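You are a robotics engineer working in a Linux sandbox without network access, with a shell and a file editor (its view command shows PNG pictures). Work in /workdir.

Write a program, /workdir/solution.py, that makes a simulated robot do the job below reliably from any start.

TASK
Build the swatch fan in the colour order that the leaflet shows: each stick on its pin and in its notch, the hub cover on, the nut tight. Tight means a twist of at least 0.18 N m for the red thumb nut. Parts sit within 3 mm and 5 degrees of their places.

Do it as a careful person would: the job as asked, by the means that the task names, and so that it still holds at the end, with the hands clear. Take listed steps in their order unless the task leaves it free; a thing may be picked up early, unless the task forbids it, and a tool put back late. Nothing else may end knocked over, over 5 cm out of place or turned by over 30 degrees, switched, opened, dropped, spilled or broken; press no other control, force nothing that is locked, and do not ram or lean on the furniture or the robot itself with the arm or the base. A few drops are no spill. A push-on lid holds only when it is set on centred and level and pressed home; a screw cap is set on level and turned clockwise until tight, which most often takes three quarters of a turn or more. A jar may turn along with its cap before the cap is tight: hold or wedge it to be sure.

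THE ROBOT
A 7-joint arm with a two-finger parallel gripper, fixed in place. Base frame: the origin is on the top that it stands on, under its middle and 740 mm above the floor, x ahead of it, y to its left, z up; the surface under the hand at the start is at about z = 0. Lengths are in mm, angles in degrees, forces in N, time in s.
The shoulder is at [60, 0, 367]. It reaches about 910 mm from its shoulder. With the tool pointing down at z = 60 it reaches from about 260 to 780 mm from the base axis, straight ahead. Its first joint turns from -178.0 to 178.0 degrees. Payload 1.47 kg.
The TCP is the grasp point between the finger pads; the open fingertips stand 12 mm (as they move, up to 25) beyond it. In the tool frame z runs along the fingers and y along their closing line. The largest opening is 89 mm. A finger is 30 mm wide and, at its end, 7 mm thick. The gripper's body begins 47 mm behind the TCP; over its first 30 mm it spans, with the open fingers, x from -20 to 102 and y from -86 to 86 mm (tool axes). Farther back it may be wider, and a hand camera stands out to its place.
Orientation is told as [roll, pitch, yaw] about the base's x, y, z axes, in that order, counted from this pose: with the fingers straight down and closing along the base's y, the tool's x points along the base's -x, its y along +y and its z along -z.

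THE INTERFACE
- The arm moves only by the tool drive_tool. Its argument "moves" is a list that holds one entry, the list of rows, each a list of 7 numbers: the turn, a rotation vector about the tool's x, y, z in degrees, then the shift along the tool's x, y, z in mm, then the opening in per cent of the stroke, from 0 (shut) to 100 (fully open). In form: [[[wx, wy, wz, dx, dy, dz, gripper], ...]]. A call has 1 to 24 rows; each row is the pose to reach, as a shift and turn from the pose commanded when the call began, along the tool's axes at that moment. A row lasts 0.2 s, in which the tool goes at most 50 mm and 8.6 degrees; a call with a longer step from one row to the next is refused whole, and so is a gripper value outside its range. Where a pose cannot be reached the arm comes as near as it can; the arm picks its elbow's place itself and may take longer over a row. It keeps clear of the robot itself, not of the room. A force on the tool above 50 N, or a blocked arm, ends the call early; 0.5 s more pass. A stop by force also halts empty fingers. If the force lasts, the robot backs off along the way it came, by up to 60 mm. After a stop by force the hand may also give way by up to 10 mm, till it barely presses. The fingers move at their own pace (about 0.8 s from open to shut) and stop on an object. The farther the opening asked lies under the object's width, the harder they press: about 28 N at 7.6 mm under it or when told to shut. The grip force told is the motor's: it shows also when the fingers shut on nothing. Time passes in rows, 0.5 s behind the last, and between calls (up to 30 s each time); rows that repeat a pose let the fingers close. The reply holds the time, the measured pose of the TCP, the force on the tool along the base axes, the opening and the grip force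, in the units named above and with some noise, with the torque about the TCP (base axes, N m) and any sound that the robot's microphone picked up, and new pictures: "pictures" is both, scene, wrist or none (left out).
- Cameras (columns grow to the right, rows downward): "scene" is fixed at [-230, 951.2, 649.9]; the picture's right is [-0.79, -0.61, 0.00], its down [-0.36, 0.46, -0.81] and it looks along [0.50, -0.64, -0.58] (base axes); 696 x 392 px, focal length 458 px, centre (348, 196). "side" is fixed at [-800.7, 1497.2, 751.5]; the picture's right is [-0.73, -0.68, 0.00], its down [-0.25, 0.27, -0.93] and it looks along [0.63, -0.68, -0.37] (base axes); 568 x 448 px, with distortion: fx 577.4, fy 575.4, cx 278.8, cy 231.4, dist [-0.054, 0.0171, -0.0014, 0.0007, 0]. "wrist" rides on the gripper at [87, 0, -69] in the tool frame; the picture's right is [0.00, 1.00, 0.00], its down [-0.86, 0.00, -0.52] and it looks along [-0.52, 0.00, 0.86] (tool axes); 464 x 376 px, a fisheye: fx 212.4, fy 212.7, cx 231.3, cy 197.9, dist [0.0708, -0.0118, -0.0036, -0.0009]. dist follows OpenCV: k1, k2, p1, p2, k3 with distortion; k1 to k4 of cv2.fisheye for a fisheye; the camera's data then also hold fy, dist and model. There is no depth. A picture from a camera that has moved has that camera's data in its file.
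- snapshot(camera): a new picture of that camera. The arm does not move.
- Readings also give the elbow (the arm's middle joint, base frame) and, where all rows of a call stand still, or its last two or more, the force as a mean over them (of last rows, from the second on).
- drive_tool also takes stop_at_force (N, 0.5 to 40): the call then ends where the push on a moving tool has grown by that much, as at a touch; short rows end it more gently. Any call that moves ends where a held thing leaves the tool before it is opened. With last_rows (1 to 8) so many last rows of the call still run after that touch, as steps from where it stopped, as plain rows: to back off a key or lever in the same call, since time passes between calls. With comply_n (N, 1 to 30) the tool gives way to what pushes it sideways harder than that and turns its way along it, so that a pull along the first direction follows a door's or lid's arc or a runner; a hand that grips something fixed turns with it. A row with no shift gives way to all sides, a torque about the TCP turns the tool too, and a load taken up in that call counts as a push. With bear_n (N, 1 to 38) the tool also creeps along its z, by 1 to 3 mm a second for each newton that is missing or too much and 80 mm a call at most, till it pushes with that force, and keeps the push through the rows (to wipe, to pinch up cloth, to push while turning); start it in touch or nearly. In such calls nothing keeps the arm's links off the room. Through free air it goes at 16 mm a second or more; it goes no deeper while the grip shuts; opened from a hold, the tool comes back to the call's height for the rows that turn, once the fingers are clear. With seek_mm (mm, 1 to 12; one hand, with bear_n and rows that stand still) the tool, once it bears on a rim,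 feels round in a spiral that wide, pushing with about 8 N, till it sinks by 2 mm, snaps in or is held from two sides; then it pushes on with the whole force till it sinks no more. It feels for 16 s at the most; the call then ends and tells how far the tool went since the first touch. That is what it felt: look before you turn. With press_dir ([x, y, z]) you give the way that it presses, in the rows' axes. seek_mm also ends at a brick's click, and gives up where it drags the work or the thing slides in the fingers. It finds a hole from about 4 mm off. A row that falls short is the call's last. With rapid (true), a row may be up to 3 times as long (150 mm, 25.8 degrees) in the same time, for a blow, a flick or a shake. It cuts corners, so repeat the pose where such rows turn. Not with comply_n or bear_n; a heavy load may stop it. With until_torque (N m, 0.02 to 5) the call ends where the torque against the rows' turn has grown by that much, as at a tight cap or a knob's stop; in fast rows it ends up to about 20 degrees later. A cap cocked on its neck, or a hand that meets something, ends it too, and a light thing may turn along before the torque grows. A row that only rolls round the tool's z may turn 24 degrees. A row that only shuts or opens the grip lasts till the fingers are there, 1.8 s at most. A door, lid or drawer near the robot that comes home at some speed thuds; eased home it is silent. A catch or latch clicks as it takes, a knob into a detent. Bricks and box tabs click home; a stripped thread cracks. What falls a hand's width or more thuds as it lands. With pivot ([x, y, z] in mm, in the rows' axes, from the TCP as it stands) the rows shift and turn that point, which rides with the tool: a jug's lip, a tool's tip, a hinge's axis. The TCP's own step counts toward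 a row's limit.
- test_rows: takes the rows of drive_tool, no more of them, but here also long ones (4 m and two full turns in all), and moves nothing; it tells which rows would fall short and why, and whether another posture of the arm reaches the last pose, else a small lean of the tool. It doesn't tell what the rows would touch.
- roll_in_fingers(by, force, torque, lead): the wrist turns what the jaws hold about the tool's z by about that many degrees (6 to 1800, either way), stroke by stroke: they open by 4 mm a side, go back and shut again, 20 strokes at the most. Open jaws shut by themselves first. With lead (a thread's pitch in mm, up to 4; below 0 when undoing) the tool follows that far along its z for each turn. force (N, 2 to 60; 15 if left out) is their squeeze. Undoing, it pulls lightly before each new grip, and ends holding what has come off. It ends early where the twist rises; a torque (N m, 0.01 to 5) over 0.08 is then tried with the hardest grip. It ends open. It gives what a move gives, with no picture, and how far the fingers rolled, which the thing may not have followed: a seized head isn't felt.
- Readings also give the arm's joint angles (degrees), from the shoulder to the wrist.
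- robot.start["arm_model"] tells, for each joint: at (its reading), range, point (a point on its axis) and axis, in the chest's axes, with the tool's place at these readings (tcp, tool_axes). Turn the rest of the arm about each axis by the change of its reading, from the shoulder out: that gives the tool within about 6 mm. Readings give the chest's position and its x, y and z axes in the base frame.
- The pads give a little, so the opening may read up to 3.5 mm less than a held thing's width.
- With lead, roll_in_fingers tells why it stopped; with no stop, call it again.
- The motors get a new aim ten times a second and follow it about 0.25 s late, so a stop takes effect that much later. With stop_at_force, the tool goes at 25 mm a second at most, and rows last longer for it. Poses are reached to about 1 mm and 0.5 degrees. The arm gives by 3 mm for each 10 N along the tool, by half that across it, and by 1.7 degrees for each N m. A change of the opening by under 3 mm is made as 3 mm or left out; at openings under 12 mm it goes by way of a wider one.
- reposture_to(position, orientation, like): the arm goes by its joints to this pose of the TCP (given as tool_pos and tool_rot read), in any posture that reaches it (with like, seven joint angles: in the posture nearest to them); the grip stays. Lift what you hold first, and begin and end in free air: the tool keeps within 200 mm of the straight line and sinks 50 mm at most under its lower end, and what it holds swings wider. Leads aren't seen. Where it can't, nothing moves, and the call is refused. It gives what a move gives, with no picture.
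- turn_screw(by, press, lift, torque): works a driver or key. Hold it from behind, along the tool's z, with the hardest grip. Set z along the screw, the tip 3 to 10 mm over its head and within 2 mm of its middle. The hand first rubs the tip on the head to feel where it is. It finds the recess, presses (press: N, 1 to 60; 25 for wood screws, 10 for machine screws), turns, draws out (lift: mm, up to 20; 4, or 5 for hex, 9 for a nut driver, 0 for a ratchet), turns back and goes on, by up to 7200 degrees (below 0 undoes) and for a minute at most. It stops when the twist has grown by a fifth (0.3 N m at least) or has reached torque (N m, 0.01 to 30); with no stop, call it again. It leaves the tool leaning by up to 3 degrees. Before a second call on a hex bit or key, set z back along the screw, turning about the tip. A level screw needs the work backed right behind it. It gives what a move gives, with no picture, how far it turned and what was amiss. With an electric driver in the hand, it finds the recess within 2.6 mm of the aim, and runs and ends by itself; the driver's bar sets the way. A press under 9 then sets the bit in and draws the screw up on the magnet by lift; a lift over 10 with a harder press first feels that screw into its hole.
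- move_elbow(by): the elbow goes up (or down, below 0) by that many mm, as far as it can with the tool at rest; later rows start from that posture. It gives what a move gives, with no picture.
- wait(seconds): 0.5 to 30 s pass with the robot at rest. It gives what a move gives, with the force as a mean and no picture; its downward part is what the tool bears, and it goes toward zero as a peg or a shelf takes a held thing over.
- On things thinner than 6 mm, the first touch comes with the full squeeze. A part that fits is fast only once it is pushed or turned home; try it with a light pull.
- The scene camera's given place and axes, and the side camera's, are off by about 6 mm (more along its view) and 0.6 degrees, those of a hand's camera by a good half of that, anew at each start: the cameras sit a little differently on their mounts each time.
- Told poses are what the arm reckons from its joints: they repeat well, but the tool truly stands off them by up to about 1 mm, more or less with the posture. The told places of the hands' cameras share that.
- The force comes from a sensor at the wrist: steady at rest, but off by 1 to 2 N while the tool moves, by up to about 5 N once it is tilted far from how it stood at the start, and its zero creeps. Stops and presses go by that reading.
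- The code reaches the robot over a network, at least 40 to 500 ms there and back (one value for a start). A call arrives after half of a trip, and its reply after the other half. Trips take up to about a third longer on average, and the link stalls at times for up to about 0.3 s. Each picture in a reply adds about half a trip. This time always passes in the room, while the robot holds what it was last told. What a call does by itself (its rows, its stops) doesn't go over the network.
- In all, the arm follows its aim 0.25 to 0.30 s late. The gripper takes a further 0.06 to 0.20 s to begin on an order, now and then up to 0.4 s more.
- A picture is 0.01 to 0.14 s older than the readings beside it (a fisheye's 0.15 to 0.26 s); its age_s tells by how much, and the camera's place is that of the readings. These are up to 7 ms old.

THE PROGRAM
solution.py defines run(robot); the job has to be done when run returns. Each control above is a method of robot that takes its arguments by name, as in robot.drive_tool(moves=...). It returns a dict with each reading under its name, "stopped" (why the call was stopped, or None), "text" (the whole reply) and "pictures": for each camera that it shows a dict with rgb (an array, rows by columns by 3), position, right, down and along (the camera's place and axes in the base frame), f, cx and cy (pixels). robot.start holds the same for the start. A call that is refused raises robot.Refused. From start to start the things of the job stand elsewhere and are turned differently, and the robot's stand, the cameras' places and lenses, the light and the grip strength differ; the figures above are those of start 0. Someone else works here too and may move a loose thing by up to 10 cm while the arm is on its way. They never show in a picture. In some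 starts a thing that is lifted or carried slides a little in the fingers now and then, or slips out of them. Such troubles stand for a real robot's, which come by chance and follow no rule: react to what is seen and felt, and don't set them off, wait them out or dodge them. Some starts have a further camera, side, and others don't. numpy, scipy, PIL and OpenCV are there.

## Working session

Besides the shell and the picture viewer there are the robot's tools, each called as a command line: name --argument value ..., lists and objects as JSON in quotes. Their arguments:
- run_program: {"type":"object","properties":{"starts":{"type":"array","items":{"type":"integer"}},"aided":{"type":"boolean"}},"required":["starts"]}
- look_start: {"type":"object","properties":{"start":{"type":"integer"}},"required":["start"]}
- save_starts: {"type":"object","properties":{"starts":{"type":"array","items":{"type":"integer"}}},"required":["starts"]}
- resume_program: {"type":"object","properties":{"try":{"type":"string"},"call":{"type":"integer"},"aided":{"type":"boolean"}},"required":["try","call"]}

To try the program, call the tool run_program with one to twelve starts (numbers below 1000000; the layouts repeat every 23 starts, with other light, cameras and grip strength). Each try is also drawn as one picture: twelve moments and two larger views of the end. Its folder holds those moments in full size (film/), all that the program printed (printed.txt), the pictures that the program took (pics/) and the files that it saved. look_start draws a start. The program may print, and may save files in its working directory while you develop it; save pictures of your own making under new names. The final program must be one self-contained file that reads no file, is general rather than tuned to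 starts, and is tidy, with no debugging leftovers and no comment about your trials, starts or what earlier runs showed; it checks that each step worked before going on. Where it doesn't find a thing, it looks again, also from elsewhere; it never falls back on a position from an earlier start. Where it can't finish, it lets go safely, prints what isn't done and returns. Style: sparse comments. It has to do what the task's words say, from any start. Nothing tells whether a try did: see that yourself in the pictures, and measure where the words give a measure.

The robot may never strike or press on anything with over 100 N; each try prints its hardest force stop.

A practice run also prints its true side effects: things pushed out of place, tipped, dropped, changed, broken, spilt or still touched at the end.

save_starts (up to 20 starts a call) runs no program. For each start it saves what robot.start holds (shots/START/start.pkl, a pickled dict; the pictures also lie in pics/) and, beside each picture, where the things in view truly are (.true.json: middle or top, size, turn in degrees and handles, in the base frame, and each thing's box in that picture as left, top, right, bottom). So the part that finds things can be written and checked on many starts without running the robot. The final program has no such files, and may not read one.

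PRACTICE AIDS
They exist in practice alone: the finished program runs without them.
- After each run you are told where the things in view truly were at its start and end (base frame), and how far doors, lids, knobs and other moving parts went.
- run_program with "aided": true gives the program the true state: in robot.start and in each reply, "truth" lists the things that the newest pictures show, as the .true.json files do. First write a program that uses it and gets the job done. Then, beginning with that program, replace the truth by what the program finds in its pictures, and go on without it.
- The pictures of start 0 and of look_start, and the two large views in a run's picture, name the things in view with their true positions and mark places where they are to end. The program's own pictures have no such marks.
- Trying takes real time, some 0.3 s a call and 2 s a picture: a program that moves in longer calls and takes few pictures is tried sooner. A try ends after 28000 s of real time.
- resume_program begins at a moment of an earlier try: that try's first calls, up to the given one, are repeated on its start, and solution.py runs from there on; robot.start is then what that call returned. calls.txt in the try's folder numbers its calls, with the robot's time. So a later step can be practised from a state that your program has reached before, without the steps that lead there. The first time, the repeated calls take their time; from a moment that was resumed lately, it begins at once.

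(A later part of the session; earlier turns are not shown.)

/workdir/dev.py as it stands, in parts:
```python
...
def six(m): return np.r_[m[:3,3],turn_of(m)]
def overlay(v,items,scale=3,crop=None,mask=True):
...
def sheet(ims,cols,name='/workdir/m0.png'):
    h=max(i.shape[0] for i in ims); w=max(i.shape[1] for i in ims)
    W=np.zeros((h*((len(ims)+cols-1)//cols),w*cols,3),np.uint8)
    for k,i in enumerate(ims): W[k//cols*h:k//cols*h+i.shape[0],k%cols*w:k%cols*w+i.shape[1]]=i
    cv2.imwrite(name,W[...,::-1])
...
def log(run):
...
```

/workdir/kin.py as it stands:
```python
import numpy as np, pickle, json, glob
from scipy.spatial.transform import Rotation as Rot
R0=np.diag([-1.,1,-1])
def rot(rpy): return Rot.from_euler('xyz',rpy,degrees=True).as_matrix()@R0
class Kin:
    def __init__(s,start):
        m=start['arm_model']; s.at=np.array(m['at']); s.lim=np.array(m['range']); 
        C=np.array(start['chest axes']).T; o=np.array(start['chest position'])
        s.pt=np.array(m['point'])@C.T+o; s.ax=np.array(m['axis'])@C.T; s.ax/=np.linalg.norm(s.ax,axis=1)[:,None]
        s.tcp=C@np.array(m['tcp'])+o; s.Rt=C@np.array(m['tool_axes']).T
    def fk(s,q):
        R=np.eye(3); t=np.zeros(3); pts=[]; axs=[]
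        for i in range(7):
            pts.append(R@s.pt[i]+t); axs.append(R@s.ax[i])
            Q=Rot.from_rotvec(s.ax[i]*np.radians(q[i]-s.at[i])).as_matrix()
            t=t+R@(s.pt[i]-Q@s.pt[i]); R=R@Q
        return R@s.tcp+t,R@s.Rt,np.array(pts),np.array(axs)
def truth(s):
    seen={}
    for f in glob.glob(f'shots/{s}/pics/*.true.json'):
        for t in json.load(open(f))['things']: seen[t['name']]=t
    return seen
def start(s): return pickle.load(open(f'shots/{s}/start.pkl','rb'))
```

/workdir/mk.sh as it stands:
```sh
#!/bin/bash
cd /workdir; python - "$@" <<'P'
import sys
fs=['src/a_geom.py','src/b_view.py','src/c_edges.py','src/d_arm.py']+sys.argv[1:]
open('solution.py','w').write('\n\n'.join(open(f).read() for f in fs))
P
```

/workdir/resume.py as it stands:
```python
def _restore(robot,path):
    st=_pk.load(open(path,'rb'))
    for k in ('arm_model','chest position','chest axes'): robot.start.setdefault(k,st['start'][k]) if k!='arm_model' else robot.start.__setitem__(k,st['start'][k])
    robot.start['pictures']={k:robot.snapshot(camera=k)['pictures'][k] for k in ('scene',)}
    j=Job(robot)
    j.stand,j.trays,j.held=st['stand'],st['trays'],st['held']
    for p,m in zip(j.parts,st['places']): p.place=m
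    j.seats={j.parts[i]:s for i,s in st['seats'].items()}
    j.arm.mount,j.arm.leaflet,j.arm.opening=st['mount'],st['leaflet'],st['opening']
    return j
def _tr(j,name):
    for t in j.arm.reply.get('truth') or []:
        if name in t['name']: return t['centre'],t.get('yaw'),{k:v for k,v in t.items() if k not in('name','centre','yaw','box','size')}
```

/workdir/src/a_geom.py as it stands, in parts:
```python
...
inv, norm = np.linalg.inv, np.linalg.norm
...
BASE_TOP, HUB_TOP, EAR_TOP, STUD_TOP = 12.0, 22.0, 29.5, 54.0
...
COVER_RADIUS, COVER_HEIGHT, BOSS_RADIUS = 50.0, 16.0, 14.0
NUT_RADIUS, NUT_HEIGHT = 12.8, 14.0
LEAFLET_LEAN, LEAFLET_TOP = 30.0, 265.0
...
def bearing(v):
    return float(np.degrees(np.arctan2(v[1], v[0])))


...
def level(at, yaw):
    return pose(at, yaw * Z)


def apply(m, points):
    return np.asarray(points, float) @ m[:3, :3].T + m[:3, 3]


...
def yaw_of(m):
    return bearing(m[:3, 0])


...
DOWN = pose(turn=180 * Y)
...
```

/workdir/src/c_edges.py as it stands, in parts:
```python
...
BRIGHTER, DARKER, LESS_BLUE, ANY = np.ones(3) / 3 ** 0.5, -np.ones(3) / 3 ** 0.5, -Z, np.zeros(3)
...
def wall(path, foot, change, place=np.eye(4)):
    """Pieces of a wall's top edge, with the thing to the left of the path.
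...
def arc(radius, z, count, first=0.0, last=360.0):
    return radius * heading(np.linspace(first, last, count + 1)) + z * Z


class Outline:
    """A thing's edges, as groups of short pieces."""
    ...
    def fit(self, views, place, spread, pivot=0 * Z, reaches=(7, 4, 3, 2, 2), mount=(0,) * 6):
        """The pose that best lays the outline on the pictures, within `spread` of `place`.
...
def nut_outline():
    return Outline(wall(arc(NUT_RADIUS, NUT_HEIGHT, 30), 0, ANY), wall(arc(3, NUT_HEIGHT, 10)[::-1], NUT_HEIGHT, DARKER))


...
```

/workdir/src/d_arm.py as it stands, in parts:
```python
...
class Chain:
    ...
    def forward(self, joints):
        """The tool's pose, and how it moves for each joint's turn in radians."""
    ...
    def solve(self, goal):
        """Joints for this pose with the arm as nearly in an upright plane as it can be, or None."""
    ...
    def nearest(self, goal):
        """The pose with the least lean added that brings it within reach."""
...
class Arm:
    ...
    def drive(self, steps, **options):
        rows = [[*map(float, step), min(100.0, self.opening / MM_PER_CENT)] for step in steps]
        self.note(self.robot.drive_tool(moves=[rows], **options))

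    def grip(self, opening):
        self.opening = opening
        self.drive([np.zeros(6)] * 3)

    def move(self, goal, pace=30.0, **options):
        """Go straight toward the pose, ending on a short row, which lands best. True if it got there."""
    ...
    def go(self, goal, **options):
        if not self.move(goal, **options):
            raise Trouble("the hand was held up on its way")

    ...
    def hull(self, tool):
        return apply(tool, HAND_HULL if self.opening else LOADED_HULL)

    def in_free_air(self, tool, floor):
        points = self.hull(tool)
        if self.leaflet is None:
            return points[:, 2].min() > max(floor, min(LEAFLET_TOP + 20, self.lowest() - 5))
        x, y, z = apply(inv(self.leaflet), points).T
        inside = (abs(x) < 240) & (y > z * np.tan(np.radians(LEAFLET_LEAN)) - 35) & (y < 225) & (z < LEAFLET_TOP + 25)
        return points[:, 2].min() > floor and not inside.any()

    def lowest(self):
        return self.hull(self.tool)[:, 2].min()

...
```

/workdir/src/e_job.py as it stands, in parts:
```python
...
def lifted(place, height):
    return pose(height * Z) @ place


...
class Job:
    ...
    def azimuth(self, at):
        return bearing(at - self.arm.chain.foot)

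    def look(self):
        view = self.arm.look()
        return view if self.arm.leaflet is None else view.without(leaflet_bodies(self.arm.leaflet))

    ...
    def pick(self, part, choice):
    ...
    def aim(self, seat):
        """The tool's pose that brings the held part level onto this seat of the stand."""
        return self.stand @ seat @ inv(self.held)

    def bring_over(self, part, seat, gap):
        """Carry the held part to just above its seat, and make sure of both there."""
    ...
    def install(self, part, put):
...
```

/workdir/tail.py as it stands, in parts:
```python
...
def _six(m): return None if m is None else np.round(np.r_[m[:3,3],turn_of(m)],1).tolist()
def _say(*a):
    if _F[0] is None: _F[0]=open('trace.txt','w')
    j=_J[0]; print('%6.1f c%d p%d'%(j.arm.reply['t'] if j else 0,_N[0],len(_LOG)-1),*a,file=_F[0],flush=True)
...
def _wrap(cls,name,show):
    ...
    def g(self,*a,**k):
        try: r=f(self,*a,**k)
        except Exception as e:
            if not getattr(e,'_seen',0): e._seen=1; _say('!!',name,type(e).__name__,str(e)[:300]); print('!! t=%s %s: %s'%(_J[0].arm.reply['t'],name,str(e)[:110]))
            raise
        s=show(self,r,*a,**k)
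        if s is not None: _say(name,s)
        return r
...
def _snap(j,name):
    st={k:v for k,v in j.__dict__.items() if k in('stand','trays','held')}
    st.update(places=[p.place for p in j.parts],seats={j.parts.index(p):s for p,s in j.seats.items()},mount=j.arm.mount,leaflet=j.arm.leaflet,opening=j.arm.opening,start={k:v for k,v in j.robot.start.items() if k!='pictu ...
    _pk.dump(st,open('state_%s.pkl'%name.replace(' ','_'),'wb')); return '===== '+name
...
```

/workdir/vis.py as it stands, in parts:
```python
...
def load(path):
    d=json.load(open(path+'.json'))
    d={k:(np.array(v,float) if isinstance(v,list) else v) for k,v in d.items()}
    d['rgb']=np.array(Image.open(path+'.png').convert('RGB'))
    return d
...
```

View /workdir/m0.png

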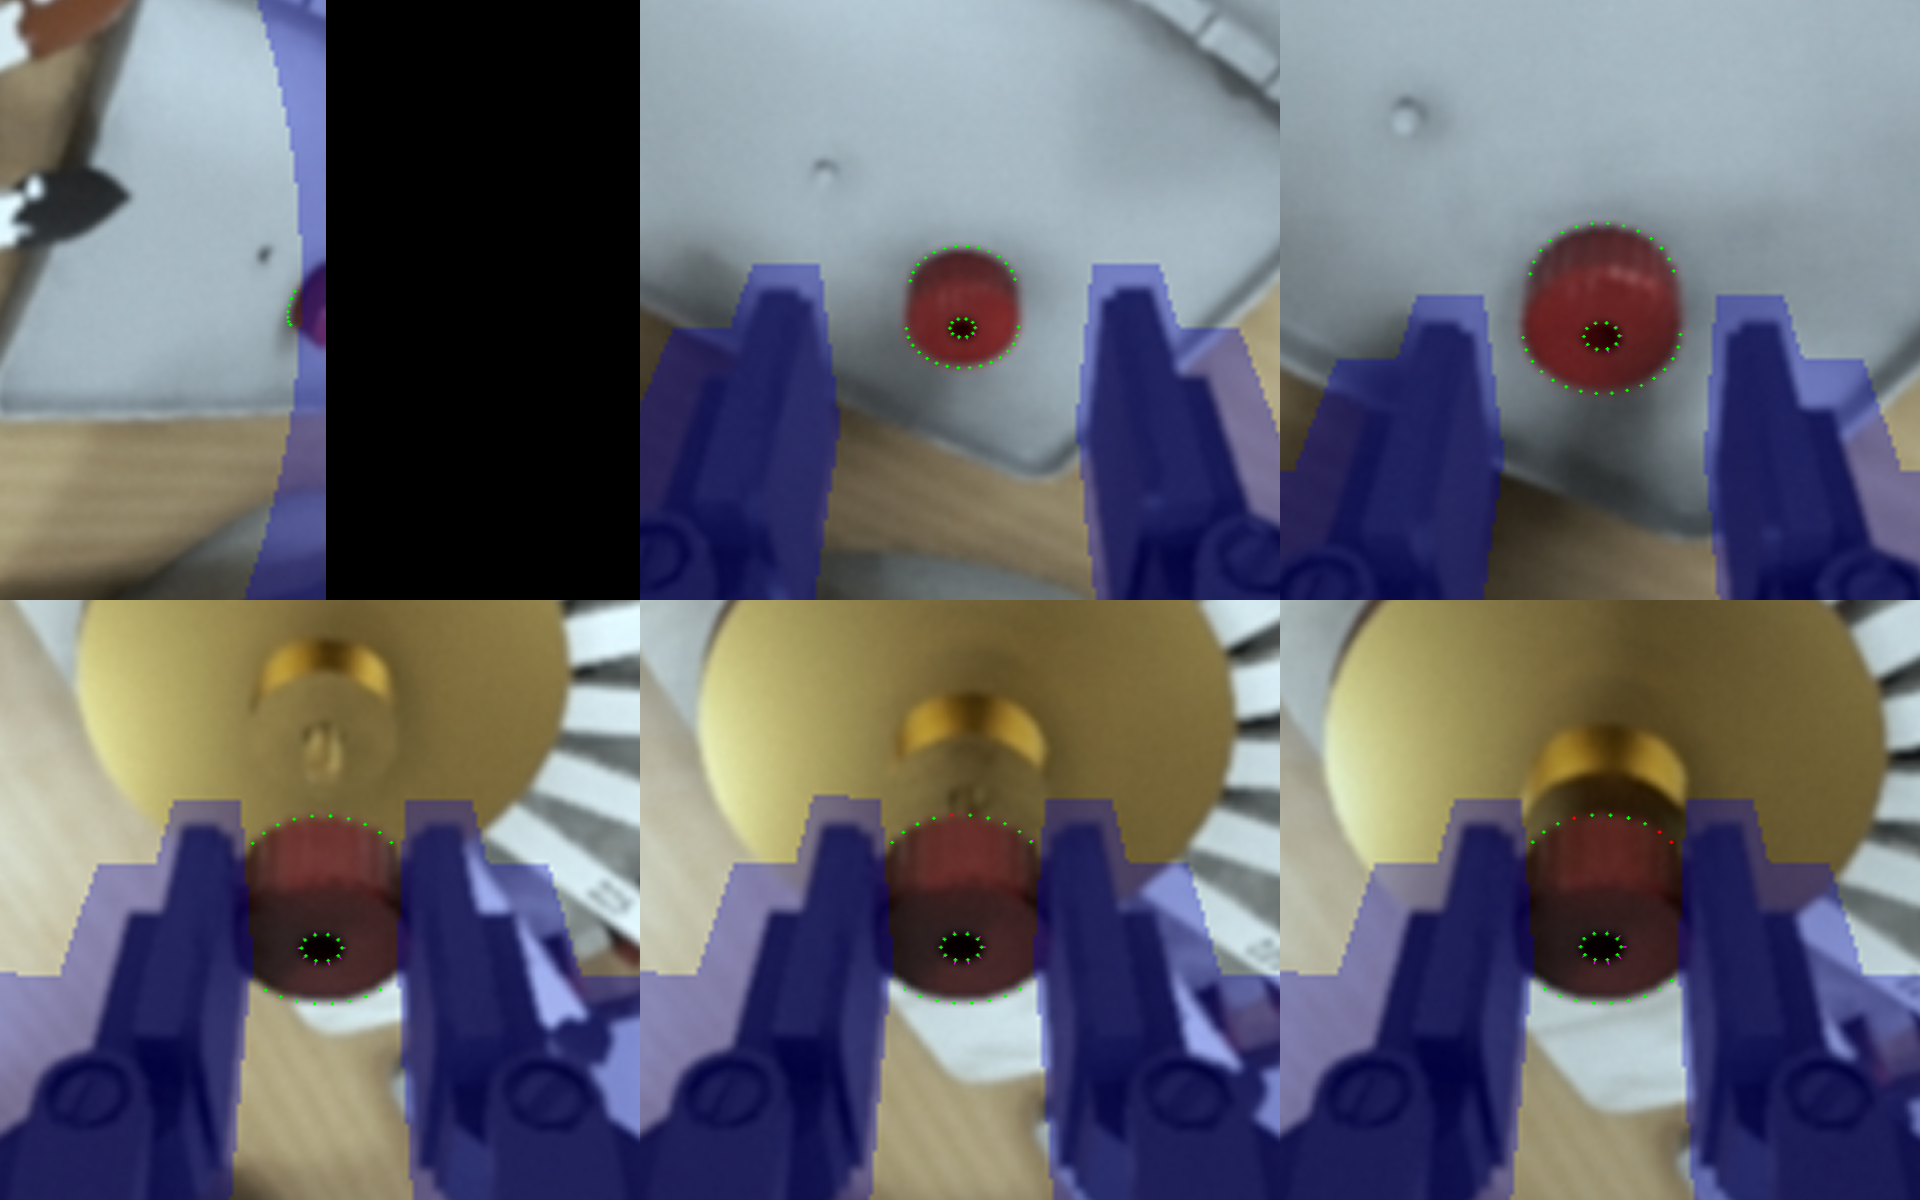

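```bash
cd /workdir; head -5 runs/012_start16/calls.txt; tail -3 runs/012_start16/calls.txt; cat > t8.py <<'E'
from dev import *
V=log('012')
ims=[]
for i in (5,6,7,9):
    v=V[i]; T=v.truth
    c=T.get('red thumb nut')
    place=level([*c['centre'][:2],c['centre'][2]-7],0)
    ims.append(overlay(v,[],10,(apply(place,7*Z),64,64),mask=False))
    for R in (12.0,12.3,12.5,12.8):
        o=Outline(wall(arc(R, NUT_HEIGHT, 30), 0, ANY), wall(arc(3, NUT_HEIGHT, 10)[::-1], NUT_HEIGHT, DARKER))
        f=o.fit([v],place,(3,3,4,1,1,0),8*Z); print(i,R,round(f.share,2),six(f.place)[:3]-place[:3,3])
ims=[(255*(i/255.)**0.6).astype(np.uint8) for i in ims]
sheet(ims,2)
print(c)
E
python t8.py
```

```text
1 1.2 s drive_tool
2 3.1 s reposture_to
3 4.3 s drive_tool
4 7.8 s reposture_to
5 8.9 s drive_tool
252 471.5 s drive_tool
253 473.8 s drive_tool
254 475.0 s drive_tool
5 12.0 1.0 [2.37 1.71 3.32]
5 12.3 1.0 [1.01 0.81 1.39]
5 12.5 1.0 [0.07 0.19 0.08]
5 12.8 1.0 [-1.38 -0.79 -1.96]
6 12.0 0.95 [2.6  1.72 3.82]
6 12.3 0.97 [1.38 0.93 1.98]
6 12.5 0.98 [0.57 0.41 0.75]
6 12.8 0.9 [-0.69 -0.4  -1.15]
7 12.0 1.0 [-0.14  0.63  1.38]
7 12.3 0.9 [-0.6  -0.63  0.08]
7 12.5 0.75 [-0.88 -1.46 -0.77]
7 12.8 0.7 [-1.31 -2.71 -2.05]
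9 12.0 0.72 [-0.83  0.36  1.3 ]
9 12.3 0.67 [-1.3  -0.86  0.02]
9 12.5 0.67 [-1.61 -1.7  -0.85]
9 12.8 0.67 [-2.05 -2.95 -2.16]
{'name': 'red thumb nut', 'centre': [193.0, 401.0, 61.0], 'size': [26.0, 26.0, 14.0], 'yaw': 123.0, 'tilt': 1, 'foot_top_z': [54.0, 68.0]}
```

View /workdir/m0.png

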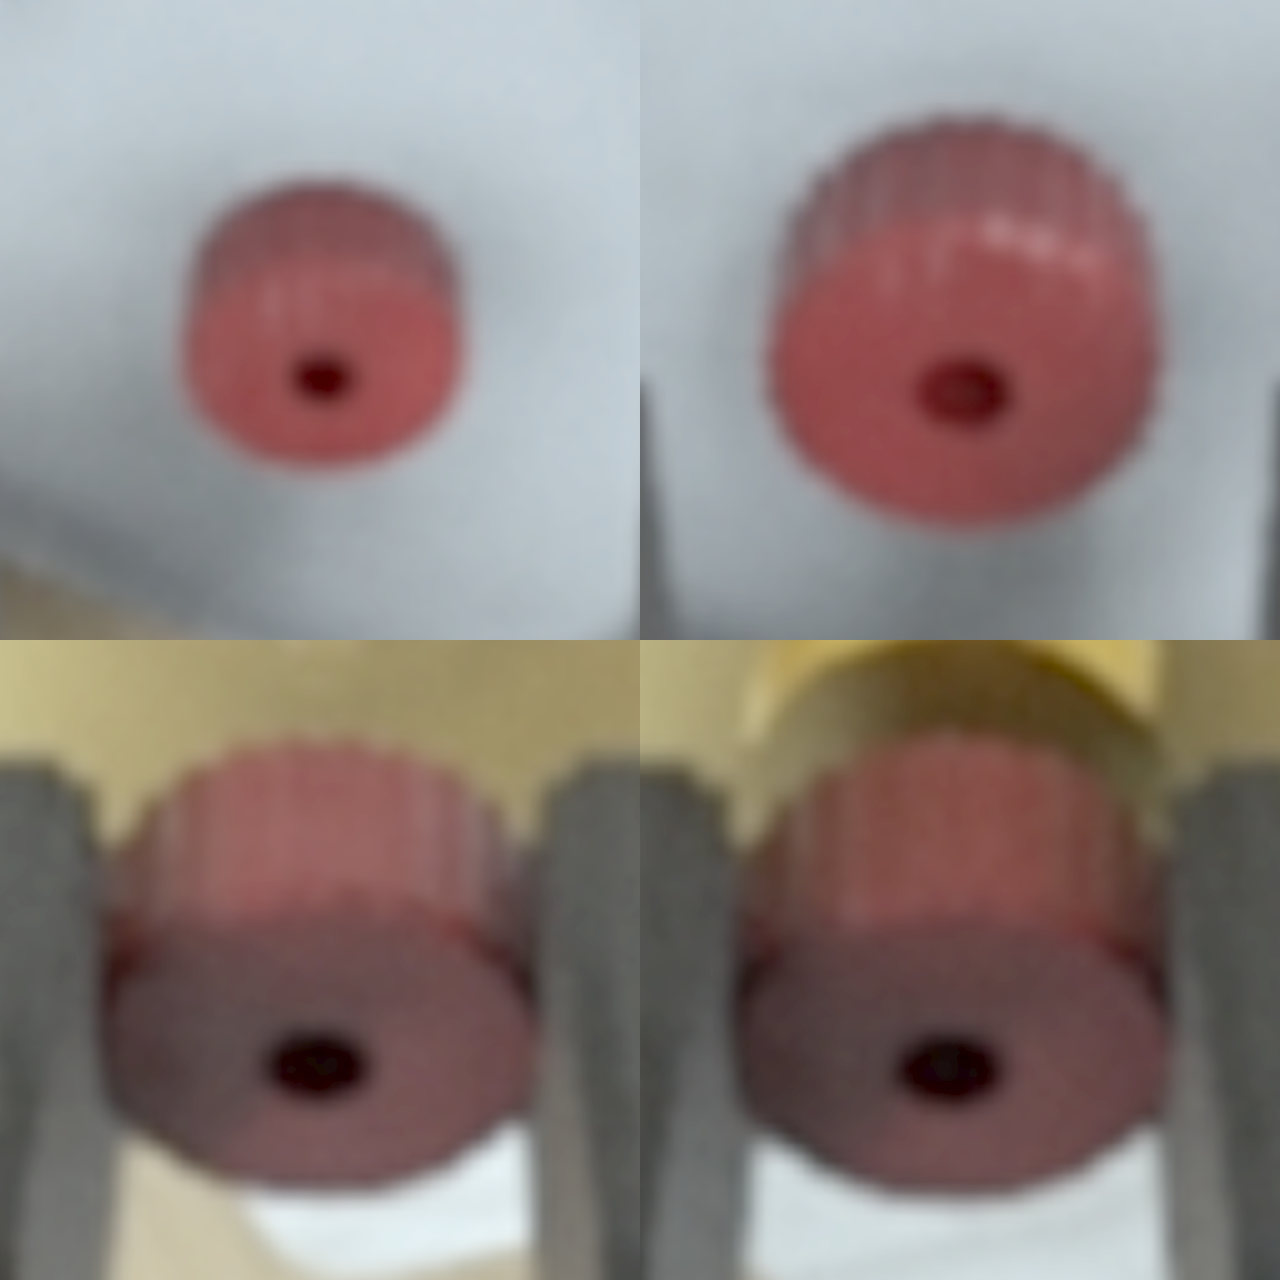

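```bash
cd /workdir; cat > t8.py <<'E'
from dev import *
V=log('012')
for R,c0,h in ((12.6,0.6,2.5),(12.8,0.9,2.5),(12.6,0.3,2.5),(12.8,0.7,2.5),(12.7,0.6,2.5)):
  print(R,c0,h)
  for i in (5,6,7,8,9):
    v=V[i]; T=v.truth
    c=T.get('red thumb nut')
    place=level([*c['centre'][:2],c['centre'][2]-7],0)
    o=Outline(wall(arc(R, NUT_HEIGHT-c0, 30), c0, ANY), wall(arc(h, NUT_HEIGHT, 10)[::-1], NUT_HEIGHT, DARKER))
    f=o.fit([v],place,(3,3,4,1,1,0),8*Z); print('  ',i,round(f.share,2),six(f.place)[:3]-place[:3,3], six(DOWN@inv(v.tool)@f.place)[:3] if i>6 else '')
E
python t8.py
python - <<'E'
p='/workdir/src/c_edges.py'; s=open(p).read()
s=s.replace('''    return Outline(wall(arc(NUT_RADIUS, NUT_HEIGHT, 30), 0, ANY), wall(arc(3, NUT_HEIGHT, 10)[::-1], NUT_HEIGHT, DARKER))
''','''    return Outline(wall(arc(NUT_RADIUS, NUT_HEIGHT - 0.6, 30), 0.6, ANY),
                   wall(arc(2.5, NUT_HEIGHT, 10)[::-1], NUT_HEIGHT, DARKER))
''')
open(p,'w').write(s)
p='/workdir/src/a_geom.py'; s=open(p).read()
s=s.replace("NUT_RADIUS, NUT_HEIGHT = 12.8, 14.0","NUT_RADIUS, NUT_HEIGHT = 12.7, 14.0")
open(p,'w').write(s)
E
cat > x1.py <<'E'
def run(robot):
    j=_restore(robot,'/workdir/runs/011_start16/state_black_stick.pkl'); arm=j.arm
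    j.install(j.cover,j.put_cover)
    j.pick(j.nut,0); _snap(j,'picked')
    yaw = j.azimuth(j.stand[:3, 3]) + 180 - yaw_of(j.stand)
    seat = level(STUD_TOP * Z, yaw)
    j.bring_over(j.nut, seat, 7); _snap(j,'over')
    _say('over',_six(DOWN@j.held),_six(arm.tool@DOWN),_tr(j,'nut'),_tr(j,'cover'))
    arm.go(lifted(j.aim(seat),3))
    arm.move(lifted(j.aim(seat),-12),pace=1.0,stop_at_force=3)
    _say('down',_six(inv(j.aim(seat))@arm.tool))
    arm.look(); _say(_tr(j,'nut'),_tr(j,'stand')); _snap(j,'down')
    arm.drive([np.zeros(6)]*8,bear_n=5)
    _say('bear',_six(inv(j.aim(seat))@arm.tool),arm.reply['text'])
    arm.look(); _say(_tr(j,'nut'),_tr(j,'stand'))
    arm.drive([[0,0,20*i,0,0,0] for i in range(1,10)],bear_n=4,until_torque=0.15)
    _say('turn',_six(inv(j.aim(seat))@arm.tool),arm.reply['text'])
    arm.look(); _say(_tr(j,'nut'),_tr(j,'stand'))
    arm.grip(35)
    arm.look(); _say(_tr(j,'nut'),_tr(j,'stand'),arm.reply['text'])
    arm.move(lifted(arm.tool,25))
    arm.look(); _say(_tr(j,'nut'),_tr(j,'stand'))
E
./mk.sh src/e_job.py tail.py resume.py x1.py
```

```text
12.6 0.6 2.5
   5 0.7 [1.34 1.03 1.97] 
   6 0.5 [1.46 1.02 2.25] 
   7 0.5 [-0.2   0.24  1.14] [ -3.25   0.01 -25.21]
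   8 0.5 [-0.46 -0.13  1.29] [ -3.07   0.01 -25.27]
   9 0.41 [-1.01 -0.17  0.9 ] [ -2.9   -0.17 -25.59]
12.8 0.9 2.5
   5 0.7 [1.18 0.91 1.8 ] 
   6 0.5 [1.28 0.89 2.04] 
   7 0.5 [-0.16  0.48  1.44] [ -3.46  -0.03 -24.89]
   8 0.55 [-0.39  0.13  1.63] [ -3.32  -0.01 -24.92]
   9 0.41 [-0.87  0.1   1.25] [ -3.18  -0.12 -25.21]
12.6 0.3 2.5
   5 0.7 [0.43 0.42 0.63] 
   6 0.5 [0.78 0.57 1.15] 
   7 0.5 [-0.64 -0.8  -0.02] [ -2.19  -0.09 -26.44]
   8 0.5 [-0.9  -1.17  0.13] [ -2.02  -0.09 -26.5 ]
   9 0.42 [-1.4  -1.11 -0.17] [ -1.94  -0.24 -26.71]
12.8 0.7 2.5
   5 0.7 [0.59 0.52 0.93] 
   6 0.5 [0.84 0.61 1.33] 
   7 0.5 [-0.39 -0.24  0.67] [ -2.76  -0.02 -25.71]
   8 0.5 [-0.63 -0.61  0.83] [ -2.59  -0.   -25.76]
   9 0.41 [-1.15 -0.63  0.44] [ -2.44  -0.15 -26.07]
12.7 0.6 2.5
   5 0.7 [0.83 0.68 1.25] 
   6 0.5 [1.04 0.75 1.61] 
   7 0.5 [-0.37 -0.12  0.75] [ -2.87  -0.04 -25.62]
   8 0.47 [-0.6  -0.54  0.87] [ -2.66   0.01 -25.72]
   9 0.41 [-1.15 -0.58  0.47] [ -2.49  -0.17 -26.03]
```

resume_program --try "011_start16" --call 218 --aided true

```text
start 16: the program crashed; ended at 463 s after 29 calls; force stops 0; side effects: fan nut is still touched; picture: runs/013_start16/film.png
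truly, at the start (base frame, mm): swatch stand middle [226.0, 401.0, 27.0], turned -86.0 degrees; blue swatch stick middle [311.0, 738.0, 17.0], turned 8.0 degrees; red swatch stick middle [316.0, 705.0, 17.0], turned 8.0 degrees; black swatch stick middle [320.0, 671.0, 17.0], turned 8.0 degrees; yellow swatch stick middle [325.0, 637.0, 17.0], turned 8.0 degrees; pink swatch stick middle [329.0, 604.0, 17.0], turned 8.0 degrees; hub cover middle [203.0, 656.0, 12.0], turned -82.0 degrees; green swatch stick middle [332.0, 213.0, 17.0], turned 1.0 degrees; brown swatch stick middle [333.0, 179.0, 17.0], turned 1.0 degrees; orange swatch stick middle [333.0, 145.0, 17.0], turned 1.0 degrees; purple swatch stick middle [334.0, 111.0, 17.0], turned 1.0 degrees; teal swatch stick middle [334.0, 77.0, 17.0], turned 1.0 degrees; red thumb nut middle [204.0, 100.0, 11.0], turned 86.0 degrees; white swatch tray middle [277.0, 665.0, 9.0], turned -82.0 degrees; swatch fan leaflet middle [559.0, 247.0, 133.0], turned -88.0 degrees; grey swatch tray middle [290.0, 144.0, 9.0], turned -89.0 degrees
truly, at the end (base frame, mm): swatch stand middle [226.0, 401.0, 27.0], turned -86.0 degrees; blue swatch stick middle [293.0, 390.0, 25.0], turned -4.0 degrees; red swatch stick middle [200.0, 499.0, 25.0], turned 86.0 degrees; black swatch stick middle [216.0, 300.0, 25.0], turned -76.0 degrees; yellow swatch stick middle [257.0, 475.0, 25.0], turned 50.0 degrees; pink swatch stick middle [268.0, 332.0, 25.0], turned -41.0 degrees; hub cover middle [192.0, 398.0, 34.0], turned 24.0 degrees; green swatch stick middle [278.0, 451.0, 25.0], turned 32.0 degrees; brown swatch stick middle [245.0, 312.0, 25.0], turned -58.0 degrees; orange swatch stick middle [230.0, 492.0, 25.0],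 turned 67.0 degrees; purple swatch stick middle [285.0, 359.0, 25.0], turned -23.0 degrees; teal swatch stick middle [290.0, 421.0, 25.0], turned 14.0 degrees; red thumb nut middle [201.0, 98.0, 86.0], turned 86.0 degrees; grey swatch tray middle [290.0, 144.0, 9.0], turned -89.0 degrees; swatch fan leaflet middle [559.0, 247.0, 133.0], turned -88.0 degrees; grey hand part tray middle [220.0, 60.0, -279.0], turned -90.0 degrees
!! t=462.9 travel: there is no free way for the hand
Traceback (most recent call last):
  File "solution.py", line 1288, in run
    j.bring_over(j.nut, seat, 7); _snap(j,'over')
    ~~~~~~~~~~~~^^^^^^^^^^^^^^^^
  File "solution.py", line 1112, in bring_over
    arm.travel(over)
    ~~~~~~~~~~^^^^^^
  File "solution.py", line 1224, in g
    try: r=f(self,*a,**k)
           ~^^^^^^^^^^^^^
  File "solution.py", line 738, in travel
    for stop in self.route(goal):
                ~~~~~~~~~~^^^^^^
  File "solution.py", line 727, in route
    raise Trouble("there is no free way for the hand")
<run_path>.Trouble: there is no free way for the hand
```

```bash
cd /workdir; sed -n '/install ===== hub/,$p' runs/013_start16/trace.txt | grep -v -e '^chest' -e '^elbow' -e '^grasp_f' | cut -c1-400
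```

```text
 447.3 c21 p4 install ===== hub cover
 449.4 c22 p4 travel [237.0, 122.0, 92.0] lean 3 [56, -9, -28, 177, -18, 14, 11]
 450.5 c23 p5 spot thumb nut [205.8, 101.4, 6.8, 0.0, -0.2, 0.0]
 453.3 c25 p6 fit pick 0.62 [-0.7, -0.5, -1.1, 0.2, -0.3, 0.0]
 459.9 c27 p6 grip 0 -> 25.5 F=[0.1, 0.2, 1.1]
 462.9 c29 p6 pick thumb nut held [-0.2, 0.0, -28.2, 0.1, 2.7, 0.0]
 462.9 c29 p6 !! travel Trouble there is no free way for the hand
```

```bash
cd /workdir; cat > t8.py <<'E'
from dev import *
V=log('013'); st=pickle.load(open('runs/013_start16/state_picked.pkl','rb'))
class R: pass
r=R(); r.start=dict(V[-1].reply); r.start['arm_model']=st['start']['arm_model']
a=Arm(r); a.leaflet=st['leaflet']; a.opening=0
print(a.joints,six(a.tool@DOWN))
up=a.tool.copy(); up[2,3]=108; up=a.chain.nearest(up); a.tool=up; a.joints=a.chain.solve(up); print(a.joints,six(up@DOWN))
stand=st['stand']; yaw=bearing(stand[:3,3]-a.chain.foot)+180-yaw_of(stand)
over=stand@level(STUD_TOP*Z,yaw)@inv(st['held']); over[:3,3]=stand[:3,3]+108*Z
goal=a.chain.nearest(over); end=a.chain.solve(goal); print(end)
for q in np.linspace(a.joints,end,14):
    t=a.chain.forward(q)[0]; print(six(t@DOWN),a.hull(t)[:,2].min(),a.in_free_air(t,0))
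print(V[-1].reply['text'])
E
python t8.py; cat runs/013_start16/calls.txt | tail -4; ls runs/013_start16 runs/013_start16/film
```

```text
[ 51.8   3.8 -25.9 181.7 -24.   -3.1  15.2] [ 206.6   102.1    58.9    -2.92   -0.91 -145.28]
[ 34.85 -15.73  -0.   176.51   0.    31.52   0.14] [ 206.6   102.1   108.    -15.57   -4.9  -144.59]
[ 71.76  16.89   0.02 137.23   0.33  28.59  -0.32]
[ 206.6   102.1   108.    -15.57   -4.9  -144.59] 75.85350939221031 True
[ 216.35  120.86  110.96  -14.36   -4.89 -141.84] 79.38212684905334 True
[ 224.58  140.81  113.41  -13.18   -4.84 -139.08] 82.41264084994668 True
[ 231.16  161.83  115.36  -12.04   -4.74 -136.3 ] 84.94397370092624 True
[ 236.01  183.79  116.81  -10.94   -4.6  -133.52] 86.97613135114003 True
[ 239.02  206.55  117.75   -9.87   -4.42 -130.73] 88.510202845391 True
[ 240.13  229.95  118.19   -8.84   -4.2  -127.94] 89.54835768321334 True
[ 239.25  253.83  118.13   -7.85   -3.94 -125.13] 90.09384108963054 True
[ 236.36  278.04  117.58   -6.89   -3.64 -122.32] 90.15096720675146 True
[ 231.39  302.4   116.55   -5.98   -3.32 -119.5 ] 89.72511021935665 True
[ 224.34  326.74  115.03   -5.09   -2.96 -116.68] 88.7685941644742 True
[ 215.19  350.88  113.04   -4.25   -2.56 -113.85] 86.9375158777395 True
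[ 203.94  374.66  110.58   -3.44   -2.14 -111.02] 84.64608578416848 True
[ 190.63  397.89  107.67   -2.67   -1.69 -108.18] 81.90386761065778 True
t: 453.3
tool_pos: [206.6, 102.1, 58.9]
tool_rot: [0.0, -2.3, -145.3]
contact_force: [0.7, 0.3, -0.3]
mean force: [0.38, 0.28, -0.29]
moment: [-0.04, 0.11, 0.01]
width: 35.1
grasp_force: 0.1
joint angles: [51.8, 3.8, -25.9, 181.7, -24.0, -3.1, 15.2]
elbow: [119.1, 38.1, 656.0]
joints allow a turn about the tool's z of: [150.0, -160.0]
chest position: [0.0, 0.0, 367.0]
chest axes: [[1.0, 0.0, 0.0], [0.0, 1.0, 0.0], [0.0, 0.0, 1.0]]
244 458.1 s drive_tool
245 459.9 s drive_tool
246 461.3 s drive_tool
247 462.9 s drive_tool
runs/013_start16:
calls.txt
film
film.png
log.pkl
pics
printed.txt
solution.py
state_hub_cover.pkl
state_picked.pkl
trace.txt

runs/013_start16/film:
00_408s.png
01_408s.png
02_410s.png
03_410s.png
04_410s.png
05_432s.png
06_432s.png
07_458s.png
08_458s.png
09_458s.png
10_463s.png
11_463s.png
```

```bash
cd /workdir; sed -i 's/wall(arc(2.5, NUT_HEIGHT, 10)/wall(arc(3, NUT_HEIGHT, 10)/' src/c_edges.py
python - <<'E'
p='tail.py'; s=open(p).read()
s=s.replace("e._seen=1; _say('!!',name,type(e).__name__,str(e)[:300]);","e._seen=1; _say('!!',name,type(e).__name__,str(e)[:300],_six(_J[0].arm.tool@DOWN),_J[0].arm.joints.tolist(),[_six(x@DOWN) for x in a if isinstance(x,np.ndarray) and x.shape==(4,4)]);")
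open(p,'w').write(s)
E
./mk.sh src/e_job.py tail.py resume.py x1.py
```

```text
(no output)
```

resume_program --try "011_start16" --call 218 --aided true

```text
start 16: the program ran to its end; ended at 489 s after 44 calls; force stops 0; side effects: none; picture: runs/014_start16/film.png
truly, at the start (base frame, mm): swatch stand middle [226.0, 401.0, 27.0], turned -86.0 degrees; blue swatch stick middle [311.0, 738.0, 17.0], turned 8.0 degrees; red swatch stick middle [316.0, 705.0, 17.0], turned 8.0 degrees; black swatch stick middle [320.0, 671.0, 17.0], turned 8.0 degrees; yellow swatch stick middle [325.0, 637.0, 17.0], turned 8.0 degrees; pink swatch stick middle [329.0, 604.0, 17.0], turned 8.0 degrees; hub cover middle [203.0, 656.0, 12.0], turned -82.0 degrees; green swatch stick middle [332.0, 213.0, 17.0], turned 1.0 degrees; brown swatch stick middle [333.0, 179.0, 17.0], turned 1.0 degrees; orange swatch stick middle [333.0, 145.0, 17.0], turned 1.0 degrees; purple swatch stick middle [334.0, 111.0, 17.0], turned 1.0 degrees; teal swatch stick middle [334.0, 77.0, 17.0], turned 1.0 degrees; red thumb nut middle [204.0, 100.0, 11.0], turned 86.0 degrees; white swatch tray middle [277.0, 665.0, 9.0], turned -82.0 degrees; swatch fan leaflet middle [559.0, 247.0, 133.0], turned -88.0 degrees; grey swatch tray middle [290.0, 144.0, 9.0], turned -89.0 degrees
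truly, at the end (base frame, mm): swatch stand middle [226.0, 401.0, 27.0], turned -85.0 degrees; blue swatch stick middle [293.0, 390.0, 25.0], turned -4.0 degrees; red swatch stick middle [199.0, 499.0, 25.0], turned 86.0 degrees; black swatch stick middle [216.0, 300.0, 25.0], turned -76.0 degrees; yellow swatch stick middle [256.0, 475.0, 25.0], turned 50.0 degrees; pink swatch stick middle [268.0, 332.0, 25.0], turned -41.0 degrees; hub cover middle [191.0, 398.0, 34.0], turned 25.0 degrees; green swatch stick middle [277.0, 451.0, 25.0], turned 32.0 degrees; brown swatch stick middle [245.0, 312.0, 25.0], turned -58.0 degrees; orange swatch stick middle [230.0, 492.0, 25.0], turned 68.0 degrees; purple swatch stick middle [285.0, 359.0, 25.0], turned -22.0 degrees; teal swatch stick middle [290.0, 421.0, 25.0], turned 14.0 degrees; red thumb nut middle [191.0, 398.0, 54.0], turned -62.0 degrees; grey swatch tray middle [290.0, 144.0, 9.0], turned -89.0 degrees; white swatch tray middle [277.0, 665.0, 9.0], turned -82.0 degrees; swatch fan leaflet middle [559.0, 247.0, 133.0], turned -88.0 degrees
```

```bash
cd /workdir; sed -n '/install ===== hub/,$p' runs/014_start16/trace.txt | grep -v -e '^chest' -e '^elbow' -e '^grasp_f' -e 'fit size_up 0.[0-5]' | cut -c1-400
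```

```text
 447.1 c21 p4 install ===== hub cover
 449.2 c22 p4 travel [237.0, 122.0, 92.0] lean 3 [56, -9, -28, 177, -18, 14, 11]
 450.4 c23 p5 spot thumb nut [205.0, 100.9, 5.4, 0.1, -0.0, 0.0]
 454.4 c25 p6 fit pick 1.00 [0.2, -0.1, 0.4, 0.1, -0.1, 0.0]
 459.1 c27 p6 grip 0 -> 25.5 F=[0.2, 0.5, -0.2]
 461.9 c29 p6 pick thumb nut held [0.1, -0.0, -27.7, -0.0, 2.7, -0.1]
 465.5 c30 p6 travel [191.0, 397.0, 108.0] lean 3 [72, 17, 0, 137, 0, 29, -1]
 467.5 c31 p7 fit size_up 0.95 [0.8, 0.1, -0.8, -0.0, -0.3, -0.0]
 467.5 c31 p7 spot_stand [190.6, 398.5, -0.2, -0.1, 0.2, -85.4] 0.90
 470.0 c33 p8 fit size_up 0.87 [0.2, -0.1, -0.3, 0.0, -1.0, 0.0]
 470.0 c33 p8 spot_stand [191.0, 397.6, -0.2, -0.1, 0.2, -85.5] 0.94
 470.0 c33 p8 over [1.1, -0.1, -28.8, -0.0, 1.4, -0.1] [192.1, 400.0, 89.2, -2.3, -1.8, -108.0] ([192.0, 398.0, 67.0], 121.0, {'tilt': 0, 'foot_top_z': [60.0, 74.0]}) ([192.0, 399.0, 34.0], 25.0, {'tilt': 0, 'foot_top_z': [26.0, 42.0]})
 473.9 c35 p8 note STOP stopped in row 10: the force on the tool changed by as much as was asked; the commanded pose now lies on the row's line, as far along as the tool got F=[0.1, -0.2, 0.0]
 473.9 c35 p8 move SHORT [-0.8, -0.3, -6.8, -0.0, 0.1, 0.1] [72.0, 22.0, 0.0, 138.0, 0.0, 22.0, -0.0]
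 473.9 c35 p8 down [-0.5, -0.2, 5.2, -0.0, 0.1, 0.1]
 475.1 c36 p9 ([191.0, 398.0, 55.0], 119.0, {'tilt': 0, 'foot_top_z': [48.0, 62.0]}) ([226.0, 400.0, 27.0], -85.0, {'tilt': 0, 'foot_top_z': [0.0, 54.0]})
 477.6 c37 p9 bear [-0.5, -0.2, 5.2, 0.1, 0.1, -0.0] t: 477.6
tool_pos: [191.4, 398.8, 77.4]
tool_rot: [-0.2, -1.3, -108.1]
contact_force: [-0.5, -1.7, 4.8]
mean force: [-0.44, -1.82, 4.94]
moment: [-0.13, 0.08, 0.04]
width: 25.2
joint angles: [71.4, 21.8, 0.3, 137.8, 0.3, 21.7, -0.4]
joints allow a turn about the tool's z of: [200.0, -220.0]
 478.7 c38 p10 ([191.0, 398.0, 55.0], 119.0, {'tilt': 0, 'foot_top_z': [48.0, 62.0]}) ([226.0, 400.0, 27.0], -85.0, {'tilt': 0, 'foot_top_z': [0.0, 54.0]})
 481.4 c39 p10 turn [-2.2, -0.3, 6.1, 0.3, 0.6, -179.8] t: 481.4
tool_pos: [190.8, 397.2, 76.5]
tool_rot: [0.5, 1.6, 71.7]
contact_force: [-0.1, -3.9, 2.0]
moment: [-0.02, 0.27, 0.02]
width: 25.2
joint angles: [107.1, 26.4, -31.8, 136.2, 33.5, 26.4, 155.4]
joints allow a turn about the tool's z of: [20.0, -360.0]
 482.6 c40 p11 ([191.0, 398.0, 54.0], -62.0, {'tilt': 0, 'foot_top_z': [47.0, 61.0]}) ([226.0, 401.0, 27.0], -85.0, {'tilt': 0, 'foot_top_z': [0.0, 54.0]})
 484.8 c41 p11 grip 35 -> 35.1 F=[1.0, 0.6, -0.1]
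 486.0 c42 p12 ([191.0, 398.0, 54.0], -62.0, {'tilt': 0, 'foot_top_z': [47.0, 61.0]}) ([226.0, 401.0, 27.0], -85.0, {'tilt': 0, 'foot_top_z': [0.0, 54.0]}) t: 486.0
tool_pos: [190.9, 397.2, 76.5]
tool_rot: [0.5, 1.6, 71.5]
contact_force: [0.8, 0.6, -0.1]
mean force: [0.63, 0.48, -0.19]
moment: [-0.09, 0.12, 0.0]
width: 35.1
joint angles: [107.1, 26.4, -31.8, 136.2, 33.6, 26.4, 155.5]
joints allow a turn about the tool's z of: [20.0, -360.0]
 488.4 c44 p13 ([191.0, 398.0, 54.0], -62.0, {'tilt': 0, 'foot_top_z': [47.0, 61.0]}) ([226.0, 401.0, 27.0], -85.0, {'tilt': 0, 'foot_top_z': [0.0, 54.0]})
```

View /workdir/runs/013_start16/film.png

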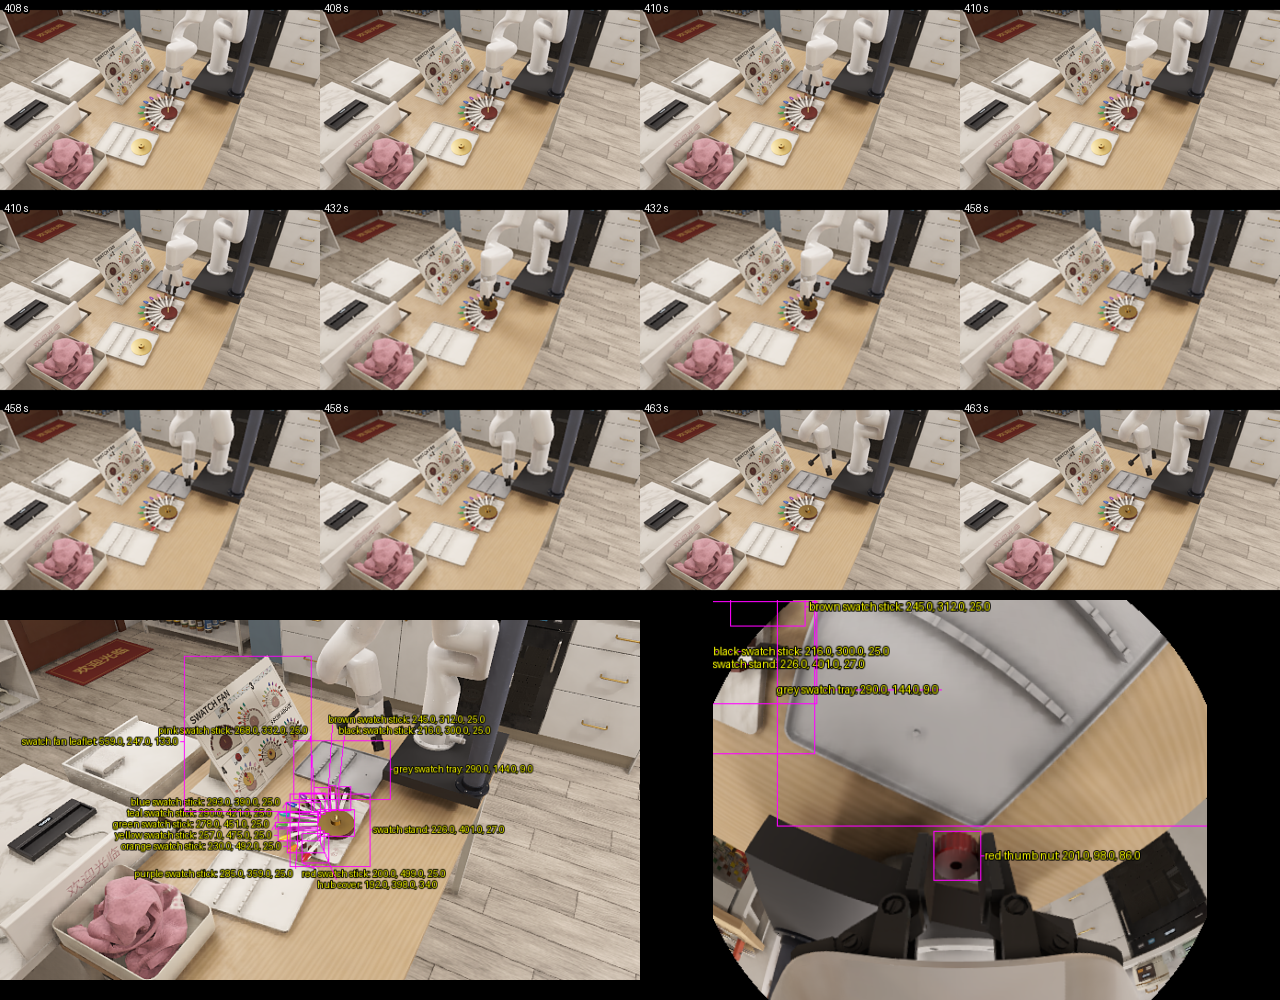

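```bash
cd /workdir; cat > t8.py <<'E'
from dev import *
V=log('013'); st=pickle.load(open('runs/013_start16/state_picked.pkl','rb'))
class R: pass
r=R(); r.start=dict(V[-1].reply); r.start['arm_model']=st['start']['arm_model']
a=Arm(r); a.leaflet=st['leaflet']; a.opening=0
print(st['start']['arm_model']['range'])
stand=st['stand']; yaw=bearing(stand[:3,3]-a.chain.foot)+180-yaw_of(stand)
over=stand@level(STUD_TOP*Z,yaw)@inv(st['held']); over[:3,3]=stand[:3,3]+108*Z
t0=a.tool.copy()
for z in (50,60,80,100,108,140,180,260,360):
    up=t0.copy(); up[2,3]=z; up=a.chain.nearest(up); print(z,a.chain.solve(up),six(up@DOWN))
E
python t8.py
```

```text
[[-175.0, 175.0], [-116.0, 118.0], [-175.0, 175.0], [-3.0, 181.0], [-175.0, 175.0], [-95.0, 178.0], [-175.0, 175.0]]
50 [ 37.67   8.42  12.76 176.94  46.79  -0.77 -31.09] [ 206.6   102.1    50.     -6.08   -1.91 -145.19]
60 [ 52.49   5.44   4.08 176.52  67.2    0.52 -45.36] [ 206.6   102.1    60.     -2.92   -0.91 -145.28]
80 [ 34.85  -5.    -0.   175.97   0.    21.33   0.14] [ 206.6   102.1    80.    -15.57   -4.9  -144.59]
100 [ 34.85 -12.74  -0.   176.45   0.    28.59   0.14] [ 206.6   102.1   100.    -15.57   -4.9  -144.59]
108 [ 34.85 -15.73  -0.   176.51   0.    31.52   0.14] [ 206.6   102.1   108.    -15.57   -4.9  -144.59]
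140 [ 34.85 -26.6    0.   175.95  -0.    42.95   0.14] [ 206.6   102.1   140.    -15.57   -4.9  -144.59]
180 [ 54.95 -47.62 -27.25 176.94 -23.34  57.32  16.82] [ 206.6   102.1   180.     -9.25   -2.91 -145.05]
260 [ 34.85 -62.74   0.   171.74  -0.    73.31   0.14] [ 206.6   102.1   260.     -2.92   -0.91 -145.28]
360 [ 34.85 -61.87   0.   155.08  -0.    89.09   0.14] [ 206.6   102.1   360.     -2.92   -0.91 -145.28]
```

```bash
cd /workdir; cat > x2.py <<'E'
def run(robot):
    j=_restore(robot,'/workdir/runs/013_start16/state_picked.pkl'); a=j.arm
    _pk.dump({k:v for k,v in robot.start.items() if k!='pictures'},open('start.pkl','wb'))
    print(a.joints.tolist(),_six(a.tool@DOWN),_six(a.chain.forward(a.joints)[0]@DOWN),a.lowest())
E
./mk.sh src/e_job.py tail.py resume.py x2.py
```

```text
(no output)
```

resume_program --try "013_start16" --call 247

```text
start 16: the program ran to its end; ended at 463 s after 1 calls; force stops 0; side effects: fan nut is still touched; picture: runs/015_start16/film.png
truly, at the start (base frame, mm): swatch stand middle [226.0, 401.0, 27.0], turned -86.0 degrees; blue swatch stick middle [311.0, 738.0, 17.0], turned 8.0 degrees; red swatch stick middle [316.0, 705.0, 17.0], turned 8.0 degrees; black swatch stick middle [320.0, 671.0, 17.0], turned 8.0 degrees; yellow swatch stick middle [325.0, 637.0, 17.0], turned 8.0 degrees; pink swatch stick middle [329.0, 604.0, 17.0], turned 8.0 degrees; hub cover middle [203.0, 656.0, 12.0], turned -82.0 degrees; green swatch stick middle [332.0, 213.0, 17.0], turned 1.0 degrees; brown swatch stick middle [333.0, 179.0, 17.0], turned 1.0 degrees; orange swatch stick middle [333.0, 145.0, 17.0], turned 1.0 degrees; purple swatch stick middle [334.0, 111.0, 17.0], turned 1.0 degrees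; teal swatch stick middle [334.0, 77.0, 17.0], turned 1.0 degrees; red thumb nut middle [204.0, 100.0, 11.0], turned 86.0 degrees; white swatch tray middle [277.0, 665.0, 9.0], turned -82.0 degrees; swatch fan leaflet middle [559.0, 247.0, 133.0], turned -88.0 degrees; grey swatch tray middle [290.0, 144.0, 9.0], turned -89.0 degrees
truly, at the end (base frame, mm): swatch stand middle [226.0, 401.0, 27.0], turned -86.0 degrees; blue swatch stick middle [293.0, 390.0, 25.0], turned -4.0 degrees; red swatch stick middle [200.0, 499.0, 25.0], turned 86.0 degrees; black swatch stick middle [216.0, 300.0, 25.0], turned -76.0 degrees; yellow swatch stick middle [257.0, 475.0, 25.0], turned 50.0 degrees; pink swatch stick middle [268.0, 332.0, 25.0], turned -41.0 degrees; hub cover middle [192.0, 398.0, 34.0], turned 24.0 degrees; green swatch stick middle [278.0, 451.0, 25.0], turned 32.0 degrees; brown swatch stick middle [245.0, 312.0, 25.0], turned -58.0 degrees; orange swatch stick middle [230.0, 492.0, 25.0], turned 67.0 degrees; purple swatch stick middle [285.0, 359.0, 25.0], turned -23.0 degrees; teal swatch stick middle [290.0, 421.0, 25.0], turned 14.0 degrees; red thumb nut middle [201.0, 98.0, 86.0], turned 86.0 degrees; grey swatch tray middle [290.0, 144.0, 9.0], turned -89.0 degrees; swatch fan leaflet middle [559.0, 247.0, 133.0], turned -88.0 degrees; grey hand part tray middle [220.0, 60.0, -279.0], turned -90.0 degrees
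[93.0, 31.7, -71.0, 152.4, -134.3, -39.3, 125.7] [205.5, 101.1, 108.6, -15.4, -4.9, -144.8] [206.1, 100.8, 108.7, -15.4, -5.0, -144.8] 76.53064325409798
```

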